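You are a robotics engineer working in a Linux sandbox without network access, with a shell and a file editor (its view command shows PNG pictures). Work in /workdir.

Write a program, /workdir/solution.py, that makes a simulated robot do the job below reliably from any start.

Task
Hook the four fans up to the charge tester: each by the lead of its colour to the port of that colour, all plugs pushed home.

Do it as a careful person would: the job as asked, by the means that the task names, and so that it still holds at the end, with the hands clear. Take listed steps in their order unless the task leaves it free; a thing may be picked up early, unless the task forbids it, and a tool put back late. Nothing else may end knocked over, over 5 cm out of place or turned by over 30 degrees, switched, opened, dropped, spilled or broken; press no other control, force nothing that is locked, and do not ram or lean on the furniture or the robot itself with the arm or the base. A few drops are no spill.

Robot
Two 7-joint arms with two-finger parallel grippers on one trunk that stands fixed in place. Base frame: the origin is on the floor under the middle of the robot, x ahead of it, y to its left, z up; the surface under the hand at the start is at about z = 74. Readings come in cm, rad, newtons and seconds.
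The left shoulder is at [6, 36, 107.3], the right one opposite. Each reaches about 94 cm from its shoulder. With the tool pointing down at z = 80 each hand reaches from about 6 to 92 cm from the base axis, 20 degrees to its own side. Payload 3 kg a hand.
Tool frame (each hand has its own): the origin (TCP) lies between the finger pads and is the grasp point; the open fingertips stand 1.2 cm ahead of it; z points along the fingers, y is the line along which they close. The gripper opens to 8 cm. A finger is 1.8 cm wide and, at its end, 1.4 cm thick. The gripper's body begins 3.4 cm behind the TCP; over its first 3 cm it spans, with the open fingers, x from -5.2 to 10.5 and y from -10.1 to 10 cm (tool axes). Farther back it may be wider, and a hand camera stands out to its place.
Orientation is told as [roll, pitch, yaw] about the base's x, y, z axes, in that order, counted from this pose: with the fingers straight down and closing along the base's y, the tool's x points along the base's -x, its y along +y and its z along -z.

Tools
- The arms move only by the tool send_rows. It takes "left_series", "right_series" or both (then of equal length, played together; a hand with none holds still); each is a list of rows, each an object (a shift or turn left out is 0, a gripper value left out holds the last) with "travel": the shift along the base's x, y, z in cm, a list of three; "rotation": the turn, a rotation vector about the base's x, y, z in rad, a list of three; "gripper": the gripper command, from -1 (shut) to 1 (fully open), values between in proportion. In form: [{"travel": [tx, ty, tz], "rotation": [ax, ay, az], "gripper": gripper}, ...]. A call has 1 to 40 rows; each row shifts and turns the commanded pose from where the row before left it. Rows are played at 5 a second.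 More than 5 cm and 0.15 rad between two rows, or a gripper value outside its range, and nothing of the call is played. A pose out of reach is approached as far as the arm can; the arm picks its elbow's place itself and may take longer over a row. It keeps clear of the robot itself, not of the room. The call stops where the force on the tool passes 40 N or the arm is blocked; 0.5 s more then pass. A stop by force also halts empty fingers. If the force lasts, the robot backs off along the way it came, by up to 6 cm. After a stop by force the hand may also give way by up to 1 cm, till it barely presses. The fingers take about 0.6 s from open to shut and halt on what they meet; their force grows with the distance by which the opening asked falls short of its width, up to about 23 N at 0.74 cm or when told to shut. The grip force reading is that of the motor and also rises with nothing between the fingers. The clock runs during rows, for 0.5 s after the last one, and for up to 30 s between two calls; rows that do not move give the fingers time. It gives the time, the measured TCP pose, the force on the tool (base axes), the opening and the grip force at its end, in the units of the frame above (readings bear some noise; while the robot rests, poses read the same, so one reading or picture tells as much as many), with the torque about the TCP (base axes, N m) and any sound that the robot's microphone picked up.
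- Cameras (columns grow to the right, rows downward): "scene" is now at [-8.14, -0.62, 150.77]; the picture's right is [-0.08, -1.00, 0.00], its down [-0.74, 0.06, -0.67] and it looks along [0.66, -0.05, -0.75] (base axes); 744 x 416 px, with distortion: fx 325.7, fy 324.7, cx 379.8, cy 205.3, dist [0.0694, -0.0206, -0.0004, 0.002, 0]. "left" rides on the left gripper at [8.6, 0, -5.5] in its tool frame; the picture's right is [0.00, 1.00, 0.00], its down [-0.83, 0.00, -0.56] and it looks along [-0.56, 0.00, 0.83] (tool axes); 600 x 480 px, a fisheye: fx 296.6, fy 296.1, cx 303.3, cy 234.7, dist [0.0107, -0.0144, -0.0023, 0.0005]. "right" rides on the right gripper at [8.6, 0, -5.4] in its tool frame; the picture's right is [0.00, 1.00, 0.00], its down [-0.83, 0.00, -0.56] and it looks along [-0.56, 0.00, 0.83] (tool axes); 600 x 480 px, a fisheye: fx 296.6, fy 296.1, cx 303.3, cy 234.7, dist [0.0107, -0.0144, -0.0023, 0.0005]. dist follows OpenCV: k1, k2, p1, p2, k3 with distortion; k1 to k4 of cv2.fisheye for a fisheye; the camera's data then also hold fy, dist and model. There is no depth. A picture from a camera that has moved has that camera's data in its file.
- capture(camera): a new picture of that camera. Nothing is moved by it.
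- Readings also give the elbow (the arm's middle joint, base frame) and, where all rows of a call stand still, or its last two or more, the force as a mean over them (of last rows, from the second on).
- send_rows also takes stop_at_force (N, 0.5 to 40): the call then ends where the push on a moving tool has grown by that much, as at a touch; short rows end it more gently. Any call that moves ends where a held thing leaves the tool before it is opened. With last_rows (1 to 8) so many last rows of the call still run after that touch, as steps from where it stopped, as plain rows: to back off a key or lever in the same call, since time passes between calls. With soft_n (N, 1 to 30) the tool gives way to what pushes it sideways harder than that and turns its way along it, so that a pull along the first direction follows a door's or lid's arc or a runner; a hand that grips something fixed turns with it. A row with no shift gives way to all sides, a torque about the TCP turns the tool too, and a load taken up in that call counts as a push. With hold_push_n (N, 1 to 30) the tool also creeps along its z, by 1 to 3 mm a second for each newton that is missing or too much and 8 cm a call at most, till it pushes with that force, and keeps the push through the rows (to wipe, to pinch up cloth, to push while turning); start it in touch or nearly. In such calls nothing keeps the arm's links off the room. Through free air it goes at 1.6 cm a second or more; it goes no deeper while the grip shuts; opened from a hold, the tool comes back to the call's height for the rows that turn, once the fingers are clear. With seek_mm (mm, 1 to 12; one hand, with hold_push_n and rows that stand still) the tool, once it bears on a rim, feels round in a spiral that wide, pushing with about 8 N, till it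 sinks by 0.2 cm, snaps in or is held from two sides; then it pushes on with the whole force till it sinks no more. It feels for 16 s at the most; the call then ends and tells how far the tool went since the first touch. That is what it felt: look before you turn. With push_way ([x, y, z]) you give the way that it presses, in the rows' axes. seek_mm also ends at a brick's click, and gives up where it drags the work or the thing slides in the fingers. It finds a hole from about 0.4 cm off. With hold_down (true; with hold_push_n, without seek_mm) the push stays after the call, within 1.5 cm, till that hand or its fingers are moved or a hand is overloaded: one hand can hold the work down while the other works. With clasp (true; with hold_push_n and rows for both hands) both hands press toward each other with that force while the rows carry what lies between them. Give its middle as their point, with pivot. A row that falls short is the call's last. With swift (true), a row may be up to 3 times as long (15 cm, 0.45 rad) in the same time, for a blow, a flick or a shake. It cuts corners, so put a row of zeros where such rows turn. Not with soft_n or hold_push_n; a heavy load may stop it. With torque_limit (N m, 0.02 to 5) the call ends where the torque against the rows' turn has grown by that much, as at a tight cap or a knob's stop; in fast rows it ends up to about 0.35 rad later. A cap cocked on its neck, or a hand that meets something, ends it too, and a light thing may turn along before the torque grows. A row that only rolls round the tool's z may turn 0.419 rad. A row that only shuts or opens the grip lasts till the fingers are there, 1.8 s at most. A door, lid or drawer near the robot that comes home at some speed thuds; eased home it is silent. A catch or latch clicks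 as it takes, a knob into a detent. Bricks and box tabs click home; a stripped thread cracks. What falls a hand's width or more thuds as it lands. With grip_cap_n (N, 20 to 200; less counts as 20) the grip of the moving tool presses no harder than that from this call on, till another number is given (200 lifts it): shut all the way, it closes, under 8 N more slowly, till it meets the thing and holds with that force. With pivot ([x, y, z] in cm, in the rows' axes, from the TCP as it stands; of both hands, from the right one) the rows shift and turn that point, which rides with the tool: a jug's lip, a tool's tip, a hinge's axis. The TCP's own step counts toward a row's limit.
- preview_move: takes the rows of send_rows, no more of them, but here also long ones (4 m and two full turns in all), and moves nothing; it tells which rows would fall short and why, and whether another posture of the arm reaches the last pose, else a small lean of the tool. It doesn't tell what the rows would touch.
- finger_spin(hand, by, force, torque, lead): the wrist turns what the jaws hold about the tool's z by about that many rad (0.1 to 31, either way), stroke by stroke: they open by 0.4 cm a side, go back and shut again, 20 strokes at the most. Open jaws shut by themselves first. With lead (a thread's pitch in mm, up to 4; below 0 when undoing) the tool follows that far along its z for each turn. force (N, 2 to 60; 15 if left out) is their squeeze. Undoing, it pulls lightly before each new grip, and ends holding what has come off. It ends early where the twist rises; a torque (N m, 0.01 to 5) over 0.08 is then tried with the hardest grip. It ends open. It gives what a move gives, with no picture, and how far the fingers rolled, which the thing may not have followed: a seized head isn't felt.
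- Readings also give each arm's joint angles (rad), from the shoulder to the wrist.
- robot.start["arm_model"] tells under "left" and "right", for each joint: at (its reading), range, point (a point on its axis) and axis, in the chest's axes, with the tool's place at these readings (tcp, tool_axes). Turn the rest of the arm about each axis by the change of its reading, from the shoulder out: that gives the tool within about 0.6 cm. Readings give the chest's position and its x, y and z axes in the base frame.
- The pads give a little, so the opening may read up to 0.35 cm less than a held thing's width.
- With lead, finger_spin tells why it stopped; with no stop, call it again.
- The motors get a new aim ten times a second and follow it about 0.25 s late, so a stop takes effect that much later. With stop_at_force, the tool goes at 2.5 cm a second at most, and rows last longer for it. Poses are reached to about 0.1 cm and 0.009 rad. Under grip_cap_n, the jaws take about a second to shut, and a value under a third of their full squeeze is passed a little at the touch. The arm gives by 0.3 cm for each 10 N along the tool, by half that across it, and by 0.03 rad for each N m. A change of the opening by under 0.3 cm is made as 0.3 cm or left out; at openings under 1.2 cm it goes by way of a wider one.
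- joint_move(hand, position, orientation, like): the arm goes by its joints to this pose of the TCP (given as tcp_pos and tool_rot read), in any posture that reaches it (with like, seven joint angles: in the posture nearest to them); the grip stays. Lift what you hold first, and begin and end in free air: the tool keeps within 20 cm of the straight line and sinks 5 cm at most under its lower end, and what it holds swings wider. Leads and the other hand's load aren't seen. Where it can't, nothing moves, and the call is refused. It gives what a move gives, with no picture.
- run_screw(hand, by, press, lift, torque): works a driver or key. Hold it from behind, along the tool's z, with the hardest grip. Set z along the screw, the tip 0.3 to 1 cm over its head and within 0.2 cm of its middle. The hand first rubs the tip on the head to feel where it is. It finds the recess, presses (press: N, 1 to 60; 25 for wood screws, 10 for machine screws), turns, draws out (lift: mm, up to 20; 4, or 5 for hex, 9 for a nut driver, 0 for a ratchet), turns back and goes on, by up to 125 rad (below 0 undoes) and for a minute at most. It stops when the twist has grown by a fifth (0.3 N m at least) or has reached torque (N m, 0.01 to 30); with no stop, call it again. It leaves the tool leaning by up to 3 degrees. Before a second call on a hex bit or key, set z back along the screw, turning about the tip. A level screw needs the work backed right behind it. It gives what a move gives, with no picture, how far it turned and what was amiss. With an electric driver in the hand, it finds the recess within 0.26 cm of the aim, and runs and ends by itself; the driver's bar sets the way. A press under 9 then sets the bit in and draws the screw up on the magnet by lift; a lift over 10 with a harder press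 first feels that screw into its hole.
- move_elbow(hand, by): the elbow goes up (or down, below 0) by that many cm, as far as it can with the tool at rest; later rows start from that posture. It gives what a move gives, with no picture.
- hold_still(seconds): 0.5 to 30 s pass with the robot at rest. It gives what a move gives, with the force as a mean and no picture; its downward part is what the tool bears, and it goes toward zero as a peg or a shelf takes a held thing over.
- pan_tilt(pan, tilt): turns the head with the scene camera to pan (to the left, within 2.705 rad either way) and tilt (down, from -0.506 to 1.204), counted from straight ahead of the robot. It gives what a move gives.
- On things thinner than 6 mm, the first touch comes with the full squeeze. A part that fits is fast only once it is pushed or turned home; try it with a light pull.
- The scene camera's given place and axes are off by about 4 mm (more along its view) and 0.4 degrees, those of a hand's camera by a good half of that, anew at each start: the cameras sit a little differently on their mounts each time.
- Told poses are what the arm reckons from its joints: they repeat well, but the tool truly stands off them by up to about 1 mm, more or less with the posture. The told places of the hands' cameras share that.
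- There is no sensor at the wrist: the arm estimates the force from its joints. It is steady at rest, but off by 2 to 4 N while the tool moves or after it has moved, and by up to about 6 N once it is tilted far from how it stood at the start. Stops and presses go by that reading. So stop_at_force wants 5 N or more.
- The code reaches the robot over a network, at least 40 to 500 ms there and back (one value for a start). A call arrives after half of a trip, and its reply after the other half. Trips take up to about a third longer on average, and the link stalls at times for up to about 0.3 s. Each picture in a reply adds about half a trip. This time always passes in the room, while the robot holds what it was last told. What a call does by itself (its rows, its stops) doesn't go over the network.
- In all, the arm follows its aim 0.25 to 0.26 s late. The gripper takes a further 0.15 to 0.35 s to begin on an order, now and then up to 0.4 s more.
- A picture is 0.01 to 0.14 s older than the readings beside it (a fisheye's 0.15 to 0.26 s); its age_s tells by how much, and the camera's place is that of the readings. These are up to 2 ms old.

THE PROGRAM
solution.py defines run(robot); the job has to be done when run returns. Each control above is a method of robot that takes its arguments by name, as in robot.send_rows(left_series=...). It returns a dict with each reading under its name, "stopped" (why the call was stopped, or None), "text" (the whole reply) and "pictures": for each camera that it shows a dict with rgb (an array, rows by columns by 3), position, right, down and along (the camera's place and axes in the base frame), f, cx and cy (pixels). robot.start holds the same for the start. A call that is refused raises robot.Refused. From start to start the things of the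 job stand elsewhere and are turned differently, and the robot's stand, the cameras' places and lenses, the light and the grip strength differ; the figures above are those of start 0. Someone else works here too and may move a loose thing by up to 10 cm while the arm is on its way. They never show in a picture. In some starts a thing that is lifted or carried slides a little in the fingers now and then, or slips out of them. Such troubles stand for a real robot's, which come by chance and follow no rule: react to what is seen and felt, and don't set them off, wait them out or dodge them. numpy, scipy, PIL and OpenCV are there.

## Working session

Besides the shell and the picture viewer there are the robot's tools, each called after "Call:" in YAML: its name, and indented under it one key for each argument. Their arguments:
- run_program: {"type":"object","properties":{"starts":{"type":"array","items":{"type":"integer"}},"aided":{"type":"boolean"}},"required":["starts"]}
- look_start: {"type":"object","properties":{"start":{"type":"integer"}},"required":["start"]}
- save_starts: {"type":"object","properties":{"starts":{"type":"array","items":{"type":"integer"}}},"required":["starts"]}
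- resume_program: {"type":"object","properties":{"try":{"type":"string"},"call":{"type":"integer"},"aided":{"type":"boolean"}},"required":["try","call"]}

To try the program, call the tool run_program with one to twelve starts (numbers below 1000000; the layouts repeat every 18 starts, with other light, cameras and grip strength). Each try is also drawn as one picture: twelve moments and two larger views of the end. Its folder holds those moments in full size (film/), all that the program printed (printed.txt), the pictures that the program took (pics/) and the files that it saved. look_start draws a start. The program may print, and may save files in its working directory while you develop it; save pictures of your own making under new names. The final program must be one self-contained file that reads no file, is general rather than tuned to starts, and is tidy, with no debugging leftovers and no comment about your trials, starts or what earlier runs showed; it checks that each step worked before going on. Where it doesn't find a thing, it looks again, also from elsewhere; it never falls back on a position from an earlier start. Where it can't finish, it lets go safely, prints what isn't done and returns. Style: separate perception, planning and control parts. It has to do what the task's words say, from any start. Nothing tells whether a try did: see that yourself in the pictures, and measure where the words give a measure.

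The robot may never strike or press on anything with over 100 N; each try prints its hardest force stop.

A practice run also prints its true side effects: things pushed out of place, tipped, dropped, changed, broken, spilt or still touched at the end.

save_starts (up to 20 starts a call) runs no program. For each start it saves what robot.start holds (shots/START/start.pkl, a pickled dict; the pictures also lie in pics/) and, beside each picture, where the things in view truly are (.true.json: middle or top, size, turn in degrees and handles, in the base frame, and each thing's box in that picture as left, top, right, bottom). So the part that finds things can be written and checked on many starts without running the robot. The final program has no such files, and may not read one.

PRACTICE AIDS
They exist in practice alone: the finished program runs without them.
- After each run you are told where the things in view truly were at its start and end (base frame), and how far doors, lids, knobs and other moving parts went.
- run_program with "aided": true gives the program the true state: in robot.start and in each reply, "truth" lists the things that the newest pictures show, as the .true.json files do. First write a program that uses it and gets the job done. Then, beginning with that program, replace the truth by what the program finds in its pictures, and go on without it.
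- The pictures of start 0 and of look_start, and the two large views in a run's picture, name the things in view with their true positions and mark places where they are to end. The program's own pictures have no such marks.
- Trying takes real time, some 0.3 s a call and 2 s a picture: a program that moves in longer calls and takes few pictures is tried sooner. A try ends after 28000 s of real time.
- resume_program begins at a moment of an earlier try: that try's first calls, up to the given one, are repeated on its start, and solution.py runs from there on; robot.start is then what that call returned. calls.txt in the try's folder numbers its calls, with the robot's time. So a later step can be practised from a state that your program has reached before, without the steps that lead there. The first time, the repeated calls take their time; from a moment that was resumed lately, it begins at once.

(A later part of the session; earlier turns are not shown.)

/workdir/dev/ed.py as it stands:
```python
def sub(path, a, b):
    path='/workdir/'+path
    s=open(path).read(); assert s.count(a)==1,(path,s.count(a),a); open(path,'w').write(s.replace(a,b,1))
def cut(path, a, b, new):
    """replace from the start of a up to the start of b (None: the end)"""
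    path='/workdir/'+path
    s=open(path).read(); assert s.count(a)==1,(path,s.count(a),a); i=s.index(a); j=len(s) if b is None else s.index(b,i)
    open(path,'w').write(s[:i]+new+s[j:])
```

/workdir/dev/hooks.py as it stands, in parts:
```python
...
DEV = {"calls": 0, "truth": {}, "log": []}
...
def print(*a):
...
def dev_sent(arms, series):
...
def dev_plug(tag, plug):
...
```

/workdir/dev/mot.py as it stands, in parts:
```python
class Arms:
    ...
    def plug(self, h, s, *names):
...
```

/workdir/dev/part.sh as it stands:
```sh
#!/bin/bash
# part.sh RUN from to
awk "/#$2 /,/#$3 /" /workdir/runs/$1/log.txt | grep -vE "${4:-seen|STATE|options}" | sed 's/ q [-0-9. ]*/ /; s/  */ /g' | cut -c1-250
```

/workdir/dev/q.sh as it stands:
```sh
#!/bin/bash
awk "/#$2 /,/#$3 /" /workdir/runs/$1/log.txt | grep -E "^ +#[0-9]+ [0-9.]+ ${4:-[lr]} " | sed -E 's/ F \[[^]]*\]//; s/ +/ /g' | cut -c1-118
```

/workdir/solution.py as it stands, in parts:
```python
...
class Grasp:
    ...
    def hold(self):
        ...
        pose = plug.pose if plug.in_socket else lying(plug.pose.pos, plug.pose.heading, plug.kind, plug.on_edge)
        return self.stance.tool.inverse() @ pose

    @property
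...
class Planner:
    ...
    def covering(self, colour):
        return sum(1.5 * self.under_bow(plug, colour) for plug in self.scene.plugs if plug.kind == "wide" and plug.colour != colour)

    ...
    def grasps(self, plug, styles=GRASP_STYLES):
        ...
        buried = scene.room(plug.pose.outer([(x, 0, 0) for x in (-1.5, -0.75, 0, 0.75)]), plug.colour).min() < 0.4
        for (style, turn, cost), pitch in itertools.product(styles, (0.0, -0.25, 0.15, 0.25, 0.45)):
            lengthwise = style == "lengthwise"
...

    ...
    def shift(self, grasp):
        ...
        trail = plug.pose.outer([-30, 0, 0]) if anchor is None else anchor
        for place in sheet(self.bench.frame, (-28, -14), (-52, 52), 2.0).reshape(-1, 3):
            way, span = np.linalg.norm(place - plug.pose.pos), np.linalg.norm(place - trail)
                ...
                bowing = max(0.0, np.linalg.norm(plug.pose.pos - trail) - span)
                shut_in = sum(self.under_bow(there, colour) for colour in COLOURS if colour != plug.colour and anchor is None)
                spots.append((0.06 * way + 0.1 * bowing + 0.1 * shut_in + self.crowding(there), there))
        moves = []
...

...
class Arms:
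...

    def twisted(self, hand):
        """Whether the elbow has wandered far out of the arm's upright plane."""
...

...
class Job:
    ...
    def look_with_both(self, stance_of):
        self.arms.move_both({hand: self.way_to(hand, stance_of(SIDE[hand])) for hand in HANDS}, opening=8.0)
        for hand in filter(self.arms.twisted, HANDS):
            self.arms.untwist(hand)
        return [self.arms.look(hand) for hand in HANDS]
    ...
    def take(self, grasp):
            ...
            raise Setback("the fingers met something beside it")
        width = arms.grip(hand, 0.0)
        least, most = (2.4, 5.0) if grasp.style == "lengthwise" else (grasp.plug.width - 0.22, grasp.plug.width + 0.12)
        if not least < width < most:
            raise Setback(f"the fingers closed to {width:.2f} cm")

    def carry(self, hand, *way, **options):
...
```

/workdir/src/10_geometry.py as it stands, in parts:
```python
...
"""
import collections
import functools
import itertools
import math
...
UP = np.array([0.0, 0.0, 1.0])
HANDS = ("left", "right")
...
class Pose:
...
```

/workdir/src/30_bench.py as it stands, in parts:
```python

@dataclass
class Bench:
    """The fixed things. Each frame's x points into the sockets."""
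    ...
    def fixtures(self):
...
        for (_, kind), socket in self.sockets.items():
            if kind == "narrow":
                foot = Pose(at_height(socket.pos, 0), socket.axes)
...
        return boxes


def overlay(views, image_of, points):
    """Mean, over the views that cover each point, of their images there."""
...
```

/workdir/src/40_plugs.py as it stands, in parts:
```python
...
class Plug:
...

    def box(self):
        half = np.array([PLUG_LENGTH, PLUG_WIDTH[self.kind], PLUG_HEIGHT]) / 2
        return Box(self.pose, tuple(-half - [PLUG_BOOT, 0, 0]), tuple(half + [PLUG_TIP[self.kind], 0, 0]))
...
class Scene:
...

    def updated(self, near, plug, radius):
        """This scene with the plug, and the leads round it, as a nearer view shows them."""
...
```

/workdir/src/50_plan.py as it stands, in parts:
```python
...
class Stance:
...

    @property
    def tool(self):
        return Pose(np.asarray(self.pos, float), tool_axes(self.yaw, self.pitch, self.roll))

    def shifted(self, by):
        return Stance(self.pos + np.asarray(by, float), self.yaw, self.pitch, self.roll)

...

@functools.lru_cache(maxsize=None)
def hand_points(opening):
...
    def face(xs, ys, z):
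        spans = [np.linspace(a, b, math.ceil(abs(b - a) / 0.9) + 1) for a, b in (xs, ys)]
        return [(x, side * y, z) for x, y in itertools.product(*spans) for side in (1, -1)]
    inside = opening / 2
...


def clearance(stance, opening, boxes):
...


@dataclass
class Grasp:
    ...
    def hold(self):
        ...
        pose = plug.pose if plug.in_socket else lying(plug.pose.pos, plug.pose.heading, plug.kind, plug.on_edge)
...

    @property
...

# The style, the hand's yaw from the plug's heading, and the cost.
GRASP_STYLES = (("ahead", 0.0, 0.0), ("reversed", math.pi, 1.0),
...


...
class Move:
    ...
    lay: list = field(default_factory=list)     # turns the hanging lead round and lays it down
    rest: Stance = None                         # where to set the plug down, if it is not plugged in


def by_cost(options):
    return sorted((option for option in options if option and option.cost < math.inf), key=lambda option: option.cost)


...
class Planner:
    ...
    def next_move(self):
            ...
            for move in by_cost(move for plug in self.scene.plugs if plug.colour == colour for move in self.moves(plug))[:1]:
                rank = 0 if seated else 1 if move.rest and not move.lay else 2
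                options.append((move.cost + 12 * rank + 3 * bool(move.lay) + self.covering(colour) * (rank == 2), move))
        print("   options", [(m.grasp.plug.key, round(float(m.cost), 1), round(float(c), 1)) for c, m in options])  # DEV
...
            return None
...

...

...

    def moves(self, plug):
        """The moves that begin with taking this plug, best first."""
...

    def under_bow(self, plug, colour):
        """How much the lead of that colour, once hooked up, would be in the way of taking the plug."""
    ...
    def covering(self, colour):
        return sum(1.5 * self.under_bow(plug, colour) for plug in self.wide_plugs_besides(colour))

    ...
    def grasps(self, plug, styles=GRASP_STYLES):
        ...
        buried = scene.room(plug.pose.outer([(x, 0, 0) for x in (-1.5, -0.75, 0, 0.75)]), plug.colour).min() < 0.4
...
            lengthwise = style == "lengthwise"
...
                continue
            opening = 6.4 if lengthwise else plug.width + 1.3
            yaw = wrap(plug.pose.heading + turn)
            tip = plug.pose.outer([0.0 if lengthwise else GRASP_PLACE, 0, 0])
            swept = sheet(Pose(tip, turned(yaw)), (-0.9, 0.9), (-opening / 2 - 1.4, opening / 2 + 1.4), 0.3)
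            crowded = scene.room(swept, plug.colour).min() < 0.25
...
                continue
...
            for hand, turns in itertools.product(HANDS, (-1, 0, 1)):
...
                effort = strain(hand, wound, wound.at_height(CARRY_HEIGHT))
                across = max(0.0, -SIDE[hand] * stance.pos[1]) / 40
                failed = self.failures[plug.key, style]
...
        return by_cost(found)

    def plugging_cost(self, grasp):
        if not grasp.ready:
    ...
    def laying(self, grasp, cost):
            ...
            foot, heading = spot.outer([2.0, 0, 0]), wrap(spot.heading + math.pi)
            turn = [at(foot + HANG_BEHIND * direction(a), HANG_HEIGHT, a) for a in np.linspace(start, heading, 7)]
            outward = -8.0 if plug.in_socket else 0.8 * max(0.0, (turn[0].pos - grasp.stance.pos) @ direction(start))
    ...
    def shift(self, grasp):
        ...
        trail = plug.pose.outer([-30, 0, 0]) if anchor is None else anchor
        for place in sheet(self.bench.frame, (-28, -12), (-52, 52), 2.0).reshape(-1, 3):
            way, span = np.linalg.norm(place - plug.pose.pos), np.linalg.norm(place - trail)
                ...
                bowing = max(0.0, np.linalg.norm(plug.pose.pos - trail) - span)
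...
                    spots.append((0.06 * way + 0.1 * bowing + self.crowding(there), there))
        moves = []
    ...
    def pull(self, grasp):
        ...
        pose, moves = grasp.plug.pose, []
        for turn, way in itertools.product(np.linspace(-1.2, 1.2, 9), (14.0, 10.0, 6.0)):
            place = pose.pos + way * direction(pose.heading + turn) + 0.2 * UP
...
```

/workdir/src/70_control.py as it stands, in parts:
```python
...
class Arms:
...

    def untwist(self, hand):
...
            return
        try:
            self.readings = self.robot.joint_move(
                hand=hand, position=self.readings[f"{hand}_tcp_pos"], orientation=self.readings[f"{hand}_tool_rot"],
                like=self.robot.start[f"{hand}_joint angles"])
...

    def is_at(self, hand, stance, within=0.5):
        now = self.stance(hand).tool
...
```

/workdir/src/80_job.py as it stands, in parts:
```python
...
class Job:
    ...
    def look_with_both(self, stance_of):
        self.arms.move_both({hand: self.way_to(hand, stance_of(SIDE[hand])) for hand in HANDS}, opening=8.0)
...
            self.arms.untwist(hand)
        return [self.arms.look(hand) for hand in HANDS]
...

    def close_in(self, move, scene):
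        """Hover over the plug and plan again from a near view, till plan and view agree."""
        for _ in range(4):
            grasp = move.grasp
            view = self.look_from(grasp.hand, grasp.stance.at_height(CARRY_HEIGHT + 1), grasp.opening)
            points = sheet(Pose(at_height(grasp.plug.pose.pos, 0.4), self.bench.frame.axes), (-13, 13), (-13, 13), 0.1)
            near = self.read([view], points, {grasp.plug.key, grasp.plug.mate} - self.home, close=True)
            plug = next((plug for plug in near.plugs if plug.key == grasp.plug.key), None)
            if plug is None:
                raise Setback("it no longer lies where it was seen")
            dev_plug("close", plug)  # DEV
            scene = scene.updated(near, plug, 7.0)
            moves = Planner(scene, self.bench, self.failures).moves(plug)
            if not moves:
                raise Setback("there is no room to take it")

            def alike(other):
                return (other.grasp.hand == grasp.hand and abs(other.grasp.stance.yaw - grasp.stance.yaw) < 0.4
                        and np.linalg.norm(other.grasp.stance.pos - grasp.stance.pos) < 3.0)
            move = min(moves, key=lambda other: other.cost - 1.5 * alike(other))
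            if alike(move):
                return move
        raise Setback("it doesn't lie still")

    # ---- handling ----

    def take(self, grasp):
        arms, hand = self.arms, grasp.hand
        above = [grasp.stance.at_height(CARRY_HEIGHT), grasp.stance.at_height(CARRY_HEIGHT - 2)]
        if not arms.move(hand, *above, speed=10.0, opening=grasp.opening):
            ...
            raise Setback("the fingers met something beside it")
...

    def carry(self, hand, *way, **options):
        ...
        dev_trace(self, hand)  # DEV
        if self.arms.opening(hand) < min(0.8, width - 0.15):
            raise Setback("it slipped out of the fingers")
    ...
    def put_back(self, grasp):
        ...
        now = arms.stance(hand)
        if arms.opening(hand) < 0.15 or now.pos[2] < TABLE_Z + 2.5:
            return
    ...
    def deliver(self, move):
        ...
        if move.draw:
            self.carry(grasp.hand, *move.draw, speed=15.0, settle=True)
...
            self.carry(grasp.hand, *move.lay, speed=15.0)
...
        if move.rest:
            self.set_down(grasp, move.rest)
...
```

```bash
cd /workdir/dev; python3 - <<'E'
from ed import *
P='src/50_plan.py'
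cut(P,'@functools.lru_cache(maxsize=None)\ndef hand_points','@dataclass\nclass Grasp','''@functools.lru_cache(maxsize=None)
def hand_points(opening):
    """Points on the hand's lower faces."""
    def face(xs, ys, z):
        spans = [np.linspace(a, b, math.ceil(abs(b - a) / 0.9) + 1) for a, b in (xs, ys)]
        return [(x, side * y, z) for x, y in itertools.product(*spans) for side in (1, -1)]
    inside = opening / 2
    return np.array(face((-0.9, 0.9), (inside, inside + 1.4), FINGERTIP)    # fingertips
                    + face((-1.0, 1.0), (inside, inside + 2.0), -1.0)       # fingers
                    + face((-1.1, 1.1), (inside, inside + 2.7), -2.0)
                    + face((-1.9, 1.9), (0, 10.1), -HAND_BODY)              # body
                    + face((-5.4, -2.0), (0, 1.8), -4.4)                    # box at its back
                    + face((8.0, 10.5), (0, 1.8), -4.9))                    # camera


def clearance(stance, opening, boxes):
    """The hand's distance from the boxes. Heights are surer than places, so gaps above count for more."""
    points = stance.tool.outer(hand_points(opening)) + 0.25 * UP
    return min([box.distance(points).min() for box in boxes if box.distance(stance.pos) < 14], default=3.0)


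''')
sub(P,'''        return self.stance.tool.inverse() @ pose
''','''        hold = self.stance.tool.inverse() @ pose
        return squared(hold) if self.stance.roll else hold
''')
sub(P,'''GRASP_STYLES = (("ahead", 0.0, 0.0), ("reversed", math.pi, 1.0),
                ("lengthwise", math.pi / 2, 2.0), ("lengthwise", -math.pi / 2, 2.0))
''','''GRASP_STYLES = (("ahead", 0.0, 0.0), ("reversed", math.pi, 1.0),
                ("lengthwise", math.pi / 2, 8.0), ("lengthwise", -math.pi / 2, 8.0))
# Pitches and rolls of the hand. A roll lifts one end of its body over the fans.
GRASP_LEANS = ((0.0, 0.0), (0.0, 0.1), (0.0, -0.1), (-0.25, 0.0), (0.15, 0.0), (0.25, 0.0), (0.45, 0.0), (-0.45, 0.0))
''')
cut(P,'        for (style, turn, cost), pitch in itertools.product(styles','    def plugging_cost','''        for (style, turn, cost), (pitch, roll) in itertools.product(styles, GRASP_LEANS):
            lengthwise = style == "lengthwise"
            if roll and (lengthwise or plug.on_edge):
                continue
            opening = 6.4 if lengthwise else plug.width + 1.3
            yaw = wrap(plug.pose.heading + turn)
            tip = plug.pose.outer([0.0 if lengthwise else GRASP_PLACE, 0, 0])
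            swept = sheet(Pose(tip, turned(yaw)), (-0.9, 0.9), (-opening / 2 - 1.4, opening / 2 + 1.4), 0.3)
            crowded = scene.room(swept, plug.colour).min() < 0.25
            height = (0.44 if crowded or lengthwise or roll else 0.08) + 0.5 * abs(pitch) * (not lengthwise)
            stance = Stance(at_height(tip, height) - FINGERTIP * tool_axes(yaw, pitch, roll)[:, 2], yaw, pitch, roll)
            if clearance(stance, opening, self.fixtures) < 0.35 or clearance(stance, opening, plugs) < 0.1:
                continue
            cost += 3.0 * abs(pitch) + 8.0 * abs(roll) + 2.5 * crowded + 5.0 * buried
            for hand, turns in itertools.product(HANDS, (-1, 0, 1)):
                wound = replace(stance, yaw=yaw + 2 * math.pi * turns)
                effort = strain(hand, wound, wound.at_height(CARRY_HEIGHT))
                across = max(0.0, -SIDE[hand] * stance.pos[1]) / 40
                failed = self.failures[plug.key, style]
                found.append(Grasp(hand, plug, style, wound, opening, cost + 2 * effort + across + 2.0 * failed))
        return by_cost(found)

''')
sub(P,'''        print("   options", [(m.grasp.plug.key, round(float(m.cost), 1), round(float(c), 1)) for c, m in options])  # DEV
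        return min(options, key=lambda option: option[0])[1] if options else None
''','''        print("   options", [(m.grasp.plug.key, round(float(m.cost), 1), round(float(c), 1)) for c, m in options])  # DEV
        if not options:
            return None
        best = min(options, key=lambda option: option[0])[1]
        return (best.lay and self.rescue(best.grasp.plug.colour)) or best

    def rescue(self, colour):
        """The move that takes another lead's wide plug from where this one's bow would bury it, or None."""
        buried = [plug for plug in self.wide_plugs_besides(colour) if self.under_bow(plug, colour) > 4.0]
        moves = by_cost(self.shift(grasp) for plug in buried for grasp in self.grasps(plug)[:2])
        return moves[0] if moves and moves[0].cost < 9.0 else None

    def wide_plugs_besides(self, colour):
        return [plug for plug in self.scene.plugs if plug.kind == "wide" and plug.colour != colour]
''')
sub(P,'for plug in self.scene.plugs if plug.kind == "wide" and plug.colour != colour)','for plug in self.wide_plugs_besides(colour))')
sub(P,'''                shut_in = sum(self.under_bow(there, colour) for colour in COLOURS if colour != plug.colour and anchor is None)
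                spots.append((0.06 * way + 0.1 * bowing + 0.1 * shut_in + self.crowding(there), there))''',
'''                if anchor is not None or all(self.under_bow(there, colour) < 2.0 for colour in COLOURS if colour != plug.colour):
                    spots.append((0.06 * way + 0.1 * bowing + self.crowding(there), there))''')
sub(P,'for place in sheet(self.bench.frame, (-28, -14), (-52, 52), 2.0)','for place in sheet(self.bench.frame, (-28, -12), (-52, 52), 2.0)')
sub(P,'np.linspace(-1.2, 1.2, 9), (14.0, 10.0, 6.0))','np.linspace(-1.2, 1.2, 9), (14.0, 10.0, 6.0))')

B='src/30_bench.py'
cut(B,'        boxes = [Box(self.frame, (0, y, 0)','def overlay','''        boxes = [Box(self.frame, (0, y, 0), (14, y + 5.4, 6.2)) for y in (-10.8, -5.4, 0, 5.4)]
        for (_, kind), socket in self.sockets.items():
            if kind == "narrow":
                foot = Pose(at_height(socket.pos, 0), socket.axes)
                boxes += [Box(foot, (0, -1.8, 0), (12, 1.8, 4.9)),      # handle
                          Box(foot, (1.0, -2.7, 0), (12, 2.7, 3.0)),    # cradle
                          Box(foot, (4.0, -2.7, 0), (6.0, 2.7, 5.1)),   # strap
                          Box(foot, (11, -4.9, 0), (21, 4.9, 5.7))]     # head
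        return boxes


''')
J='src/80_job.py'
sub(J,'''        width = arms.grip(hand, 0.0)
        least, most = (2.4, 5.0) if grasp.style == "lengthwise" else (grasp.plug.width - 0.22, grasp.plug.width + 0.12)
        if not least < width < most:
            raise Setback(f"the fingers closed to {width:.2f} cm")
''','''        lengthwise = grasp.style == "lengthwise"
        size = grasp.plug.length if lengthwise else grasp.plug.width
        opening = arms.grip(hand, size - 0.6 if lengthwise else 0.0)
        if not size - (0.4 if lengthwise else 0.22) < opening < size + 0.12:
            raise Setback(f"the fingers closed to {opening:.2f} cm")
''')
sub('src/40_plugs.py','''    def box(self):
''','''    @property
    def length(self):
        return PLUG_BOOT + PLUG_LENGTH + PLUG_TIP[self.kind]

    def box(self):
''')
sub(J,'''            self.carry(grasp.hand, *move.draw, speed=15.0, settle=True)
            self.carry(grasp.hand, *move.lay, speed=15.0)
''','''            self.carry(grasp.hand, *move.draw, speed=15.0, settle=True)
            self.arms.untwist(grasp.hand)
            self.carry(grasp.hand, *move.lay, speed=15.0)
            self.arms.untwist(grasp.hand)
''')
sub(J,'''        for hand in filter(self.arms.twisted, HANDS):
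''','''        for hand in HANDS:
''')
C='src/70_control.py'
cut(C,'    def twisted(self, hand):','        try:\n            self.readings = self.robot.joint_move','''    def untwist(self, hand):
        """If the arm has wound itself up, bring it back to a posture like its first; the hand stays."""
        if np.abs(self.readings[f"{hand}_joint angles"][0:5:2]).max() < 1.1:
            return
''')
E
sed -i "s/if m.cost>4.5 or (m.lay and m.rest)/if m.cost>3.5 or m.rest/" t_plan.py; cat >> t_plan.py <<'E'
    import io,contextlib
    with contextlib.redirect_stdout(io.StringIO()): m=pl.next_move()
    print('      first',*m.grasp.plug.key,'shift' if m.rest and not m.lay else '')
E
python3 t_plan.py | paste - -
```

```text
0 2.3 pn[-16 -38] r ahe -1.9 0.0 c9.2 ->[-20 -51]|yn[-12  35] l ahe 1.8 0.0 c9.7 ->[-19  47]|gw[-28  13] r ahe 1.7 0.0 c2.7 ->[-22  28]|LAY bw[-16 -31] r ahe -1.5 0.0 c3.7	      first green wide shift
1 2.4 gw[-30  33] r ahe 1.6 0.0 c3.8 ->[-24  34]	      first green wide shift
2 2.1 LAY pw[-14  30] l ahe 1.6 0.0 c1.9 ->[-22  -9]	      first yellow wide 
3 8.7 gw[-29  27] r ahe 1.8 0.0 c4.5 ->[-22  28]	      first green wide shift
4 1.6 pn[ -8 -38] r ahe -1.7 0.0 c9.9 ->[-17 -48]|yn[-3 26] l ahe 1.6 0.0 c10.5 ->[-11  38]	      first pink narrow shift
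5 2.0 	      first yellow wide 
6 5.1 LAY pw[-14  32] l ahe 1.6 0.0 c2.2 ->[-24 -10]|LAY gw[-18  14] l ahe 1.6 -0.25 c4.6	      first yellow wide 
7 6.4 LAY pw[-13  29] l ahe 1.5 0.0 c1.8 ->[-24 -10]	      first yellow wide 
8 11.1 gw[-22  16] r ahe 2.1 0.0 c4.0 ->[-20  30]|bw[-24 -23] l ahe -1.7 0.0 c4.4 ->[-24 -30]	      first green wide shift
9 6.4 yn[-11  25] r ahe 1.7 0.0 c9.9 ->[-19  35]|gw[-23  16] r ahe 1.6 0.0 c3.4 ->[-22  32]|bn[-18  24] r ahe 1.7 0.0 c9.4 ->[-20  37]	      first green wide shift
10 3.1 pw[-16  31] l len -3.2 0.0 c14.4 ->[-20  34]|yw[-13 -21] r len 0.0 0.0 c10.6 ->[-14 -34]	      first yellow wide shift
11 2.5 LAY pw[-17  24] l ahe 1.8 0.0 c4.3|yn[-14  37] l ahe 1.7 0.0 c9.3 ->[-20  49]	      first yellow narrow shift
12 3.2 LAY pw[-4 17] l ahe 1.6 -0.25 c4.9	      first yellow wide 
13 1.9 	      first pink wide 
14 2.1 LAY pw[-12  33] l ahe 1.3 0.0 c2.0 ->[-14  -5]	      first yellow wide 
15 5.3 LAY yw[ -7 -19] r ahe -1.7 0.0 c3.7	      first pink wide 
16 8.0 pw[-2 33] l len -3.2 0.0 c10.9 ->[-12  40]|gw[-26  13] r ahe 1.7 0.0 c2.9 ->[-18  26]	      first green wide shift
17 1.9 	      first pink wide 
```

```bash
cd /workdir/dev; python3 - <<'E'
from ed import *
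P='src/50_plan.py'
cut(P,'# The style, the hand\'s yaw','# Pitches and rolls','''# The style, the hand's yaw from the plug's heading, the place along the plug, and the cost.
GRASP_STYLES = (("ahead", 0.0, GRASP_PLACE, 0.0), ("reversed", math.pi, GRASP_PLACE, 1.0),
                ("cord", 0.0, -3.4, 3.0), ("cord", math.pi, -3.4, 3.5), ("cord", 0.0, -5.5, 4.0),
                ("lengthwise", math.pi / 2, 0.0, 8.0), ("lengthwise", -math.pi / 2, 0.0, 8.0))
''')
sub(P,'''    @property
    def ready(self):''','''    @property
    def span(self):
        """The least and the most that the fingers' opening may read when they have got hold of it."""
        if self.style == "cord":
            return 0.15, 0.75
        size, play = (self.plug.length, 0.4) if self.style == "lengthwise" else (self.plug.width, 0.22)
        return size - play, size + 0.12

    @property
    def ready(self):''')
sub(P,'for (style, turn, cost), (pitch, roll) in','for (style, turn, along, cost), (pitch, roll) in')
cut(P,'            lengthwise = style == "lengthwise"\n','            stance = Stance(at_height(tip, height)','''            lengthwise = style == "lengthwise"
            opening = {"lengthwise": 6.4, "cord": 1.7}.get(style, plug.width + 1.3)
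            yaw = wrap(plug.pose.heading + turn)
            tip = plug.pose.outer([along, 0, 0])
            if style == "cord":
                tip = scene.cord_near(tip, plug.colour)
            if tip is None or (roll and (lengthwise or plug.on_edge)):
                continue
            swept = sheet(Pose(tip, turned(yaw)), (-0.9, 0.9), (-opening / 2 - 1.4, opening / 2 + 1.4), 0.3)
            crowded = scene.room(swept, plug.colour).min() < 0.25
            if style == "cord":
                height = 0.05 + 2.0 * abs(roll)
                if crowded or pitch:
                    continue
            else:
                height = (0.44 if crowded or lengthwise or roll else 0.08) + 0.5 * abs(pitch) * (not lengthwise)
''')
sub(P,'5.0 * buried','5.0 * (buried and style != "cord")')
sub('src/40_plugs.py','''    def updated(self''','''    def cord_near(self, place, colour):
        """The middle of the piece of that lead which runs by the place, or None."""
        points = self.cords[colour]
        near = points[np.linalg.norm((points - place)[:, :2], axis=1) < 0.9]
        return near.mean(axis=0) if len(near) >= 5 else None

    def updated(self''')
J='src/80_job.py'
cut(J,'        lengthwise = grasp.style == "lengthwise"\n','            raise Setback(f"the fingers closed','''        least, most = grasp.span
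        opening = arms.grip(hand, least - 0.2 if grasp.style == "lengthwise" else 0.0)
        if not least < opening < most:
''')
sub(J,'if self.arms.opening(hand) < min(0.8, width - 0.15):','if self.arms.opening(hand) < min(0.8, width / 2):')
sub(J,'if arms.opening(hand) < 0.15 or','if arms.opening(hand) < 0.1 or')
E
python3 t_plan.py | paste - - | grep -E "cor|len|NONE"; python3 build.py
```

```text
9 6.1 yw[ -7 -26] r cor -1.5 0.0 c6.0 ->[-12 -33]|gw[-23  16] r ahe 1.6 0.0 c3.4 ->[-22  32]|bn[-18  24] r ahe 1.7 0.0 c9.4 ->[-20  37]	      first green wide shift
10 2.9 pw[-16  31] l cor 1.5 0.0 c9.4 ->[-20  31]|yw[-13 -21] r cor -1.6 0.0 c6.6 ->[-14 -28]	      first yellow wide shift
16 8.5 pw[-2 33] l len -3.2 0.0 c10.9 ->[-12  40]|gw[-26  13] r ahe 1.7 0.0 c2.9 ->[-18  26]	      first green wide shift
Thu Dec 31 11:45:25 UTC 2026
1605 lines
```

Call:
run_program:
  starts: [4,10,16,12]
  aided: true

```text
start 4: the program ran to its end; ended at 629 s after 256 calls; force stops 0; side effects: none; picture: runs/017_start4/film.png
truly, at the start (base frame, cm): pink lead middle [57.8, -14.4, 74.3]; wide pink plug middle [60.9, 11.0, 74.5], turned -7.0 degrees; narrow pink plug middle [54.7, -39.7, 74.5], turned 174.0 degrees; green lead middle [42.8, 7.4, 74.2]; wide green plug middle [40.0, 32.8, 74.5], turned 6.0 degrees; narrow green plug middle [45.6, -18.0, 74.5], turned -174.0 degrees; yellow lead middle [60.4, -0.5, 74.2]; wide yellow plug middle [62.6, -25.9, 74.5], turned -176.0 degrees; narrow yellow plug middle [59.1, 24.9, 74.5], turned 0.0 degrees; blue lead middle [52.6, -7.8, 74.3]; wide blue plug middle [58.4, -32.5, 74.6], turned -162.0 degrees; narrow blue plug middle [49.6, 17.5, 74.5], turned 13.0 degrees
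truly, at the end (base frame, cm): pink lead middle [50.7, 12.4, 75.8]; wide pink plug middle [60.9, -4.6, 77.6], turned -90.0 degrees; narrow pink plug middle [60.8, 29.5, 77.6], turned -90.0 degrees; green lead middle [48.0, 10.0, 75.2]; wide green plug middle [60.9, 5.8, 77.6], turned -89.0 degrees; narrow green plug middle [60.8, 17.5, 77.6], turned -90.0 degrees; yellow lead middle [48.0, -14.8, 75.4]; wide yellow plug middle [60.9, -9.8, 77.6], turned -90.0 degrees; narrow yellow plug middle [60.8, -21.5, 77.6], turned -90.0 degrees; blue lead middle [50.8, -16.0, 75.4]; wide blue plug middle [60.9, 0.6, 77.6], turned -90.0 degrees; narrow blue plug middle [60.7, -33.4, 77.6], turned -93.0 degrees
[256] All four fans are hooked up.

start 10: the program ran to its end; ended at 532 s after 192 calls; force stops 0; side effects: none; picture: runs/017_start10/film.png
truly, at the start (base frame, cm): pink lead middle [60.6, 4.0, 74.2]; wide pink plug middle [61.5, 29.6, 74.5], turned -3.0 degrees; narrow pink plug middle [61.6, -21.4, 74.5], turned -173.0 degrees; green lead middle [48.8, -1.9, 74.2]; wide green plug middle [48.6, 23.7, 74.5], turned 0.0 degrees; narrow green plug middle [48.9, -27.3, 74.5], turned -180.0 degrees; yellow lead middle [64.5, 2.9, 74.2]; wide yellow plug middle [64.1, -22.7, 74.5], turned 180.0 degrees; narrow yellow plug middle [64.9, 28.4, 74.5], turned -1.0 degrees; blue lead middle [57.5, -2.8, 74.2]; wide blue plug middle [59.0, -28.4, 74.5], turned -177.0 degrees; narrow blue plug middle [56.3, 22.6, 74.5], turned 3.0 degrees
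truly, at the end (base frame, cm): pink lead middle [65.7, 12.2, 75.8]; wide pink plug middle [75.9, -4.6, 77.6], turned -90.0 degrees; narrow pink plug middle [75.8, 29.5, 77.6], turned -90.0 degrees; green lead middle [63.7, 14.4, 75.4]; wide green plug middle [75.9, 5.8, 77.6], turned -90.0 degrees; narrow green plug middle [75.8, 17.5, 77.6], turned -92.0 degrees; yellow lead middle [63.7, -12.8, 75.2]; wide yellow plug middle [75.9, -9.8, 77.6], turned -90.0 degrees; narrow yellow plug middle [75.8, -21.5, 77.6], turned -90.0 degrees; blue lead middle [65.6, -16.5, 75.7]; wide blue plug middle [75.9, 0.6, 77.6], turned -90.0 degrees; narrow blue plug middle [75.8, -33.5, 77.6], turned -91.0 degrees
[192] All four fans are hooked up.

start 16: the program ran to its end; ended at 515 s after 211 calls; force stops 0; side effects: none; picture: runs/017_start16/film.png
truly, at the start (base frame, cm): pink lead middle [60.1, -4.1, 74.2]; wide pink plug middle [60.8, 21.4, 74.5], turned -2.0 degrees; narrow pink plug middle [59.3, -29.6, 74.5], turned 178.0 degrees; green lead middle [39.0, -24.3, 74.2]; wide green plug middle [36.6, 1.2, 74.5], turned 5.0 degrees; narrow green plug middle [41.3, -49.7, 74.5], turned -175.0 degrees; yellow lead middle [53.9, -13.0, 74.2]; wide yellow plug middle [54.8, -38.6, 74.5], turned -178.0 degrees; narrow yellow plug middle [52.9, 12.5, 74.5], turned 2.0 degrees; blue lead middle [50.1, -19.4, 74.2]; wide blue plug middle [51.3, -45.0, 74.5], turned -177.0 degrees; narrow blue plug middle [49.0, 6.0, 74.5], turned 3.0 degrees
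truly, at the end (base frame, cm): pink lead middle [50.6, 2.2, 75.9]; wide pink plug middle [60.9, -14.6, 77.6], turned -91.0 degrees; narrow pink plug middle [60.8, 19.5, 77.7], turned -90.0 degrees; green lead middle [47.9, 1.5, 75.2]; wide green plug middle [60.9, -4.2, 77.6], turned -90.0 degrees; narrow green plug middle [60.7, 7.6, 77.6], turned -92.0 degrees; yellow lead middle [48.2, -24.6, 75.2]; wide yellow plug middle [60.9, -19.8, 77.6], turned -90.0 degrees; narrow yellow plug middle [60.8, -31.5, 77.6], turned -90.0 degrees; blue lead middle [50.6, -26.2, 75.7]; wide blue plug middle [60.9, -9.4, 77.6], turned -89.0 degrees; narrow blue plug middle [60.8, -43.5, 77.6], turned -91.0 degrees
[211] All four fans are hooked up.

start 12: the program ran to its end; ended at 628 s after 218 calls; force stops 0; side effects: none; picture: runs/017_start12/film.png
truly, at the start (base frame, cm): pink lead middle [63.4, -19.7, 74.4]; wide pink plug middle [63.7, 5.5, 74.5], turned 4.0 degrees; narrow pink plug middle [63.2, -44.7, 74.5], turned -166.0 degrees; green lead middle [40.2, 1.1, 74.2]; wide green plug middle [38.3, 26.7, 74.5], turned 4.0 degrees; narrow green plug middle [42.1, -24.3, 74.5], turned -176.0 degrees; yellow lead middle [63.9, -13.0, 74.3]; wide yellow plug middle [60.4, -38.2, 74.6], turned 170.0 degrees; narrow yellow plug middle [68.1, 12.1, 74.5], turned -10.0 degrees; blue lead middle [52.0, -12.9, 74.2]; wide blue plug middle [48.3, -38.2, 74.5], turned 172.0 degrees; narrow blue plug middle [55.8, 12.3, 74.5], turned -8.0 degrees
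truly, at the end (base frame, cm): pink lead middle [55.7, 2.1, 75.8]; wide pink plug middle [65.9, -14.6, 77.6], turned -90.0 degrees; narrow pink plug middle [65.8, 19.5, 77.6], turned -90.0 degrees; green lead middle [53.0, 1.8, 75.2]; wide green plug middle [65.9, -4.2, 77.6], turned -90.0 degrees; narrow green plug middle [65.8, 7.5, 77.6], turned -91.0 degrees; yellow lead middle [53.1, -26.0, 75.2]; wide yellow plug middle [65.9, -19.7, 77.6], turned -92.0 degrees; narrow yellow plug middle [65.8, -31.5, 77.6], turned -89.0 degrees; blue lead middle [55.5, -26.4, 75.7]; wide blue plug middle [65.9, -9.4, 77.6], turned -89.0 degrees; narrow blue plug middle [65.8, -43.5, 77.6], turned -90.0 degrees
[104] The wide pink plug needs another go: it doesn't lie still.
[174] untwist refused
[218] All four fans are hooked up.
```

```bash
cd /workdir/dev; cat > short.sh <<'E'
#!/bin/bash
# one line a run: the moves
for r in "$@"; do echo -n "$r: "; awk '/^ +#/{n=$1} /^MOVE|^The|^Stop|unseen|pushed False|pop|refused/{print n, $0}' /workdir/runs/$r/log.txt | python3 -c "
import sys,re
o=[]
for l in sys.stdin:
    m=re.match(r\"#(\d+) MOVE \('(\w)\w+', '(\w)\w+'\) (\w)\w+ (\w\w\w)\w* \[(.*?)\] cost ([\d.]+) (lay)? ?(None|\[)\",l)
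    if m:
        s=[float(x) for x in m[6].split()]
        o.append(f'{m[1]}:{m[2]}{m[3]}'+('' if m[5]=='ahe' else '-'+m[5])+(f' p{s[4]}' if s[4] else '')+(' r' if s[5] else '')+(' L' if m[8] else '')+(' S' if m[9]=='[' else '')+(f' c{m[7]}' if float(m[7])>4 else ''))
    else: o.append('<'+re.sub(r' +',' ',re.sub(r'needs another go|#\d+ [\d.]+ [lr] .*heard','',l.strip()))[:70]+'>')
print(', '.join(o))"; done
E
bash short.sh 017_start{4,10,16,12}; bash part.sh 017_start12 93 106 "STATE|seen"; bash q.sh 017_start12 168 178; grep -h "seat" ../runs/017_start4/log.txt | tail -8;  grep -h "seat" ../runs/017_start16/log.txt | tail -8
```

```text
017_start4: 27:pn S c9.9, 42:bw p-0.45 L, 62:bn r, 78:pn S c10.4, 93:yn p-0.25 S c11.2, 109:yn S c9.4, 124:pn S c9.9, 139:gw L, 157:gn, 173:pw L c4.2, 193:pn, 209:yw L, 228:yn
017_start10: 27:yw-cor S c6.7, 42:yw L, 60:yn, 76:gw L, 94:gn, 110:bw p-0.25 L, 128:bn, 144:pw p-0.45 L, 163:pn
017_start16: 27:gw S, 44:pw-len S c11.0, 59:yw L, 77:yn, 93:bw L, 112:bn, 128:gw L, 148:gn r, 164:pw L, 182:pn
017_start12: 27:yw L, 45:yn, 61:bw L, 79:bn, <#104 The wide pink plug : it doesn't lie still.>, 118:pw-cor r S c11.5, 133:gw L, 152:gn, 168:pw p-0.25 L c4.2, <#173 untwist refused>, 189:pn
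 #93 256.9 r [53.92, -65.95, 111.97] [0.0, 0.002, 0.0] F [-1.5, 0.4, 0.2] 7.99 0.0 
 #94 262.1 l [63.92, 4.69, 83.96] [0.002, -0.455, 1.536] F [-1.8, -0.1, 1.7] 3.03 0.1 
 #95 look left 3.03
 close ('pink', 'wide') [63.7 6.1 74.5] 89 rise 1 0.005 true-est [-0.37 0.04 -0. ] dyaw 0 tilt 90 z [74.0, 75.0]
 #96 271.6 l [54.01, 66.05, 111.92] [0.0, 0.002, -0.003] F [-0.7, -0.7, 0.8] 3.03 0.2 
 #97 277.2 r [63.62, 2.78, 84.05] [0.003, -0.002, 1.55] F [-1.1, 0.9, -1.6] 1.7 0.1 
 #98 look right 1.7
 close ('pink', 'wide') [63.6 5.8 74.5] 89 rise 0 0.004 true-est [-0.11 -0.06 0. ] dyaw -0 tilt 90 z [74.0, 75.0]
 #99 283.8 r [53.92, -65.94, 111.99] [0.002, 0.0, 0.002] F [-1.4, 0.4, -1.4] 1.7 0.1 
 #100 288.9 l [63.72, 4.84, 83.99] [-0.003, -0.448, 1.553] F [-1.9, -0.1, 1.4] 3.03 0.1 
 #101 look left 3.03
 close ('pink', 'wide') [63.8 6. 74.5] 89 rise 1 0.005 true-est [-0.34 0.05 0. ] dyaw 0 tilt 90 z [74.0, 75.0]
 #102 298.6 l [54.02, 66.01, 111.92] [0.002, -0.004, 0.005] F [-0.7, -1.3, 0.2] 3.03 0.1 
 #103 304.2 r [63.59, 2.61, 83.97] [-0.002, 0.007, 1.548] F [-0.5, 0.3, 1.0] 1.7 0.0 
 #104 look right 1.7
 close ('pink', 'wide') [63.6 5.8 74.5] 89 rise 0 0.004 true-est [-0.1 -0.05 -0. ] dyaw -0 tilt 90 z [74.0, 75.0]
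The wide pink plug needs another go: it doesn't lie still.
 #105 306.6 l [54.0, 66.03, 111.92] [0.0, -0.004, 0.005] F [-1.0, -1.7, 0.0] 3.03 0.0 
 #106 311.2 l [53.42, 12.17, 105.91] [0.002, 0.232, -0.007] F [-0.9, -0.5, 1.3] 7.99 0.1 
 #169 505.6 l [55.63, 21.49, 80.96] [-0.003, -0.251, 1.787] 3.03 0.1 q 1.2 0.6 -0.8 2.2 0.4 0.7 1.9
 #170 509.2 l [55.65, 21.5, 75.47] [-0.003, -0.251, 1.787] 3.03 0.0 q 1.1 0.7 -0.7 2.2 0.5 0.6 1.9
 #171 510.8 l [55.64, 21.51, 75.47] [0.003, -0.253, 1.79] 1.59 43.8 q 1.1 0.7 -0.7 2.2 0.5 0.6 1.9
 #172 512.9 l [55.68, 21.53, 82.95] [0.003, -0.253, 1.79] 1.59 44.2 q 1.3 0.6 -0.9 2.2 0.4 0.7 1.9
 #173 518.1 l [47.99, 36.0, 126.95] [0.002, -0.249, 1.789] 1.59 43.7 q 2.1 0.6 -2.3 2.0 0.2 1.6 1.5
 #175 520.0 l [47.99, 36.02, 126.94] [0.002, -0.249, 1.791] 1.59 43.6 q 2.6 0.4 -2.6 2.0 -0.0 1.6 1.7 left hand out of
 #176 528.8 l [49.3, -5.89, 99.78] [-0.002, -0.246, -1.576] 1.59 44.3 q 1.9 0.5 -1.3 2.0 0.9 1.0 -1.4
 #177 534.1 l [49.3, -5.89, 99.82] [-0.003, -0.248, -1.571] 1.59 44.4 q -0.5 0.6 1.4 2.1 -0.6 0.8 -0.4
 #178 538.5 l [56.32, -14.46, 78.52] [0.0, 0.0, -0.011] 1.59 44.0 q 0.3 1.0 0.6 1.4 -0.6 0.9 1.1
      seat ('blue', 'narrow') 0.005 0.03 0.07
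      seat ('yellow', 'narrow') 0.002 -0.06 -0.06
      seat ('yellow', 'wide') 0.003 -0.09 -0.08
      seat ('pink', 'wide') 0.004 -0.1 -0.07
      seat ('blue', 'wide') 0.003 -0.12 -0.02
      seat ('green', 'wide') 0.004 -0.1 -0.07
      seat ('green', 'narrow') 0.004 0.02 -0.05
      seat ('pink', 'narrow') 0.004 -0.02 0.02
      seat ('blue', 'narrow') 0.002 -0.06 0.02
      seat ('yellow', 'narrow') 0.005 0.02 0.01
      seat ('yellow', 'wide') 0.007 0.07 0.03
      seat ('pink', 'wide') 0.006 0.1 0.0
      seat ('blue', 'wide') 0.008 0.06 0.04
      seat ('green', 'wide') 0.01 0.11 -0.03
      seat ('green', 'narrow') 0.007 -0.0 0.05
      seat ('pink', 'narrow') 0.008 -0.09 0.02
```

```bash
cd /workdir/dev; python3 - <<'E'
from ed import *
P='src/50_plan.py'
sub(P,'''    rest: Stance = None                         # where to set the plug down, if it is not plugged in
''','''    rest: Stance = None                         # where to set the plug down, if it is not plugged in

    @property
    def only_shifts(self):
        return self.rest is not None and not self.lay
''')
sub(P,'1 if move.rest and not move.lay else 2','1 if move.only_shifts else 2')
sub(P,'''        moves = by_cost(self.shift(grasp) for plug in buried for grasp in self.grasps(plug)[:2])
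''','''        moves = by_cost(move for plug in buried for move in self.moves(plug, only_shifts=True))
''')
cut(P,'    def moves(self, plug):','    def under_bow','''    def moves(self, plug, only_shifts=False):
        """The moves that begin with taking this plug, best first."""
        grasps = self.grasps(plug)
        if plug.kind == "narrow" and self.anchor(plug) is None:
            return by_cost(self.pull(grasp) for grasp in grasps[:4])
        moves = [] if only_shifts else by_cost(self.plugging(grasp) for grasp in grasps)
        if not moves or moves[0].cost > 3.0:
            moves += [self.shift(grasp) for grasp in grasps[:3]]
        return by_cost(moves)

''')
sub(P,'for a in np.linspace(start, heading, 7)]','for a in np.linspace(start, heading, 7)[1:]]')
C='src/70_control.py'
cut(C,'    def untwist(self, hand):','    def is_at','''    def untwist(self, hand):
        """If the arm has wound itself up, set it upright again where that can be done; the hand stays."""
        joints, now = self.readings[f"{hand}_joint angles"], self.stance(hand)
        if np.abs(joints[0:5:2]).max() > 1.1:
            swing = SIDE[hand] * bearing(now.pos - shoulder(hand))
            upright = [-swing, 0.0, 0.0, joints[3], 0.0, joints[5], SIDE[hand] * now.yaw - swing]
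            DEV["calls"] += 1; print("   untwist")  # DEV
            with contextlib.suppress(self.robot.Refused):
                self.readings = self.robot.joint_move(hand=hand, position=now.pos.tolist(), like=[float(q) for q in upright],
                                                      orientation=self.readings[f"{hand}_tool_rot"])
                DEV["calls"] -= 1; dev_sent(self, [hand])  # DEV

''')
sub('src/10_geometry.py','import collections\n','import collections\nimport contextlib\n')
J='src/80_job.py'
cut(J,'    def close_in(self, move, scene):','    # ---- handling','''    def close_in(self, move, scene):
        """Hover over the plug and plan again from a near view, till plan and view agree."""
        for looks in range(4):
            grasp = move.grasp
            hover = Stance(at_height(grasp.stance.pos, CARRY_HEIGHT + 1), grasp.stance.yaw, max(grasp.stance.pitch, 0.0))
            view = self.look_from(grasp.hand, hover, max(grasp.opening, 2.6))
            points = sheet(Pose(at_height(grasp.plug.pose.pos, 0.4), self.bench.frame.axes), (-13, 13), (-13, 13), 0.1)
            near = self.read([view], points, {grasp.plug.key, grasp.plug.mate} - self.home, close=True)
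            plug = next((plug for plug in near.plugs if plug.key == grasp.plug.key), None)
            if plug is None:
                raise Setback("it no longer lies where it was seen")
            dev_plug("close", plug)  # DEV
            scene = scene.updated(near, plug, 8.0)

            def alike(other):
                return (other.grasp.hand == grasp.hand and abs(other.grasp.stance.yaw - grasp.stance.yaw) < 0.4
                        and np.linalg.norm(other.grasp.stance.pos - grasp.stance.pos) < 3.5)
            moves = Planner(scene, self.bench, self.failures).moves(plug, move.only_shifts)
            best = min(moves, key=lambda other: other.cost - 1.5 * alike(other), default=None)
            if best and alike(best):
                return best
            if looks and np.linalg.norm(plug.pose.pos - grasp.plug.pose.pos) < 0.5:
                return move
            if best is None:
                raise Setback("there is no room to take it")
            move = best
        raise Setback("it doesn't lie still")

''')
E
python3 build.py
```

```text
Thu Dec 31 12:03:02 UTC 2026
1613 lines
```

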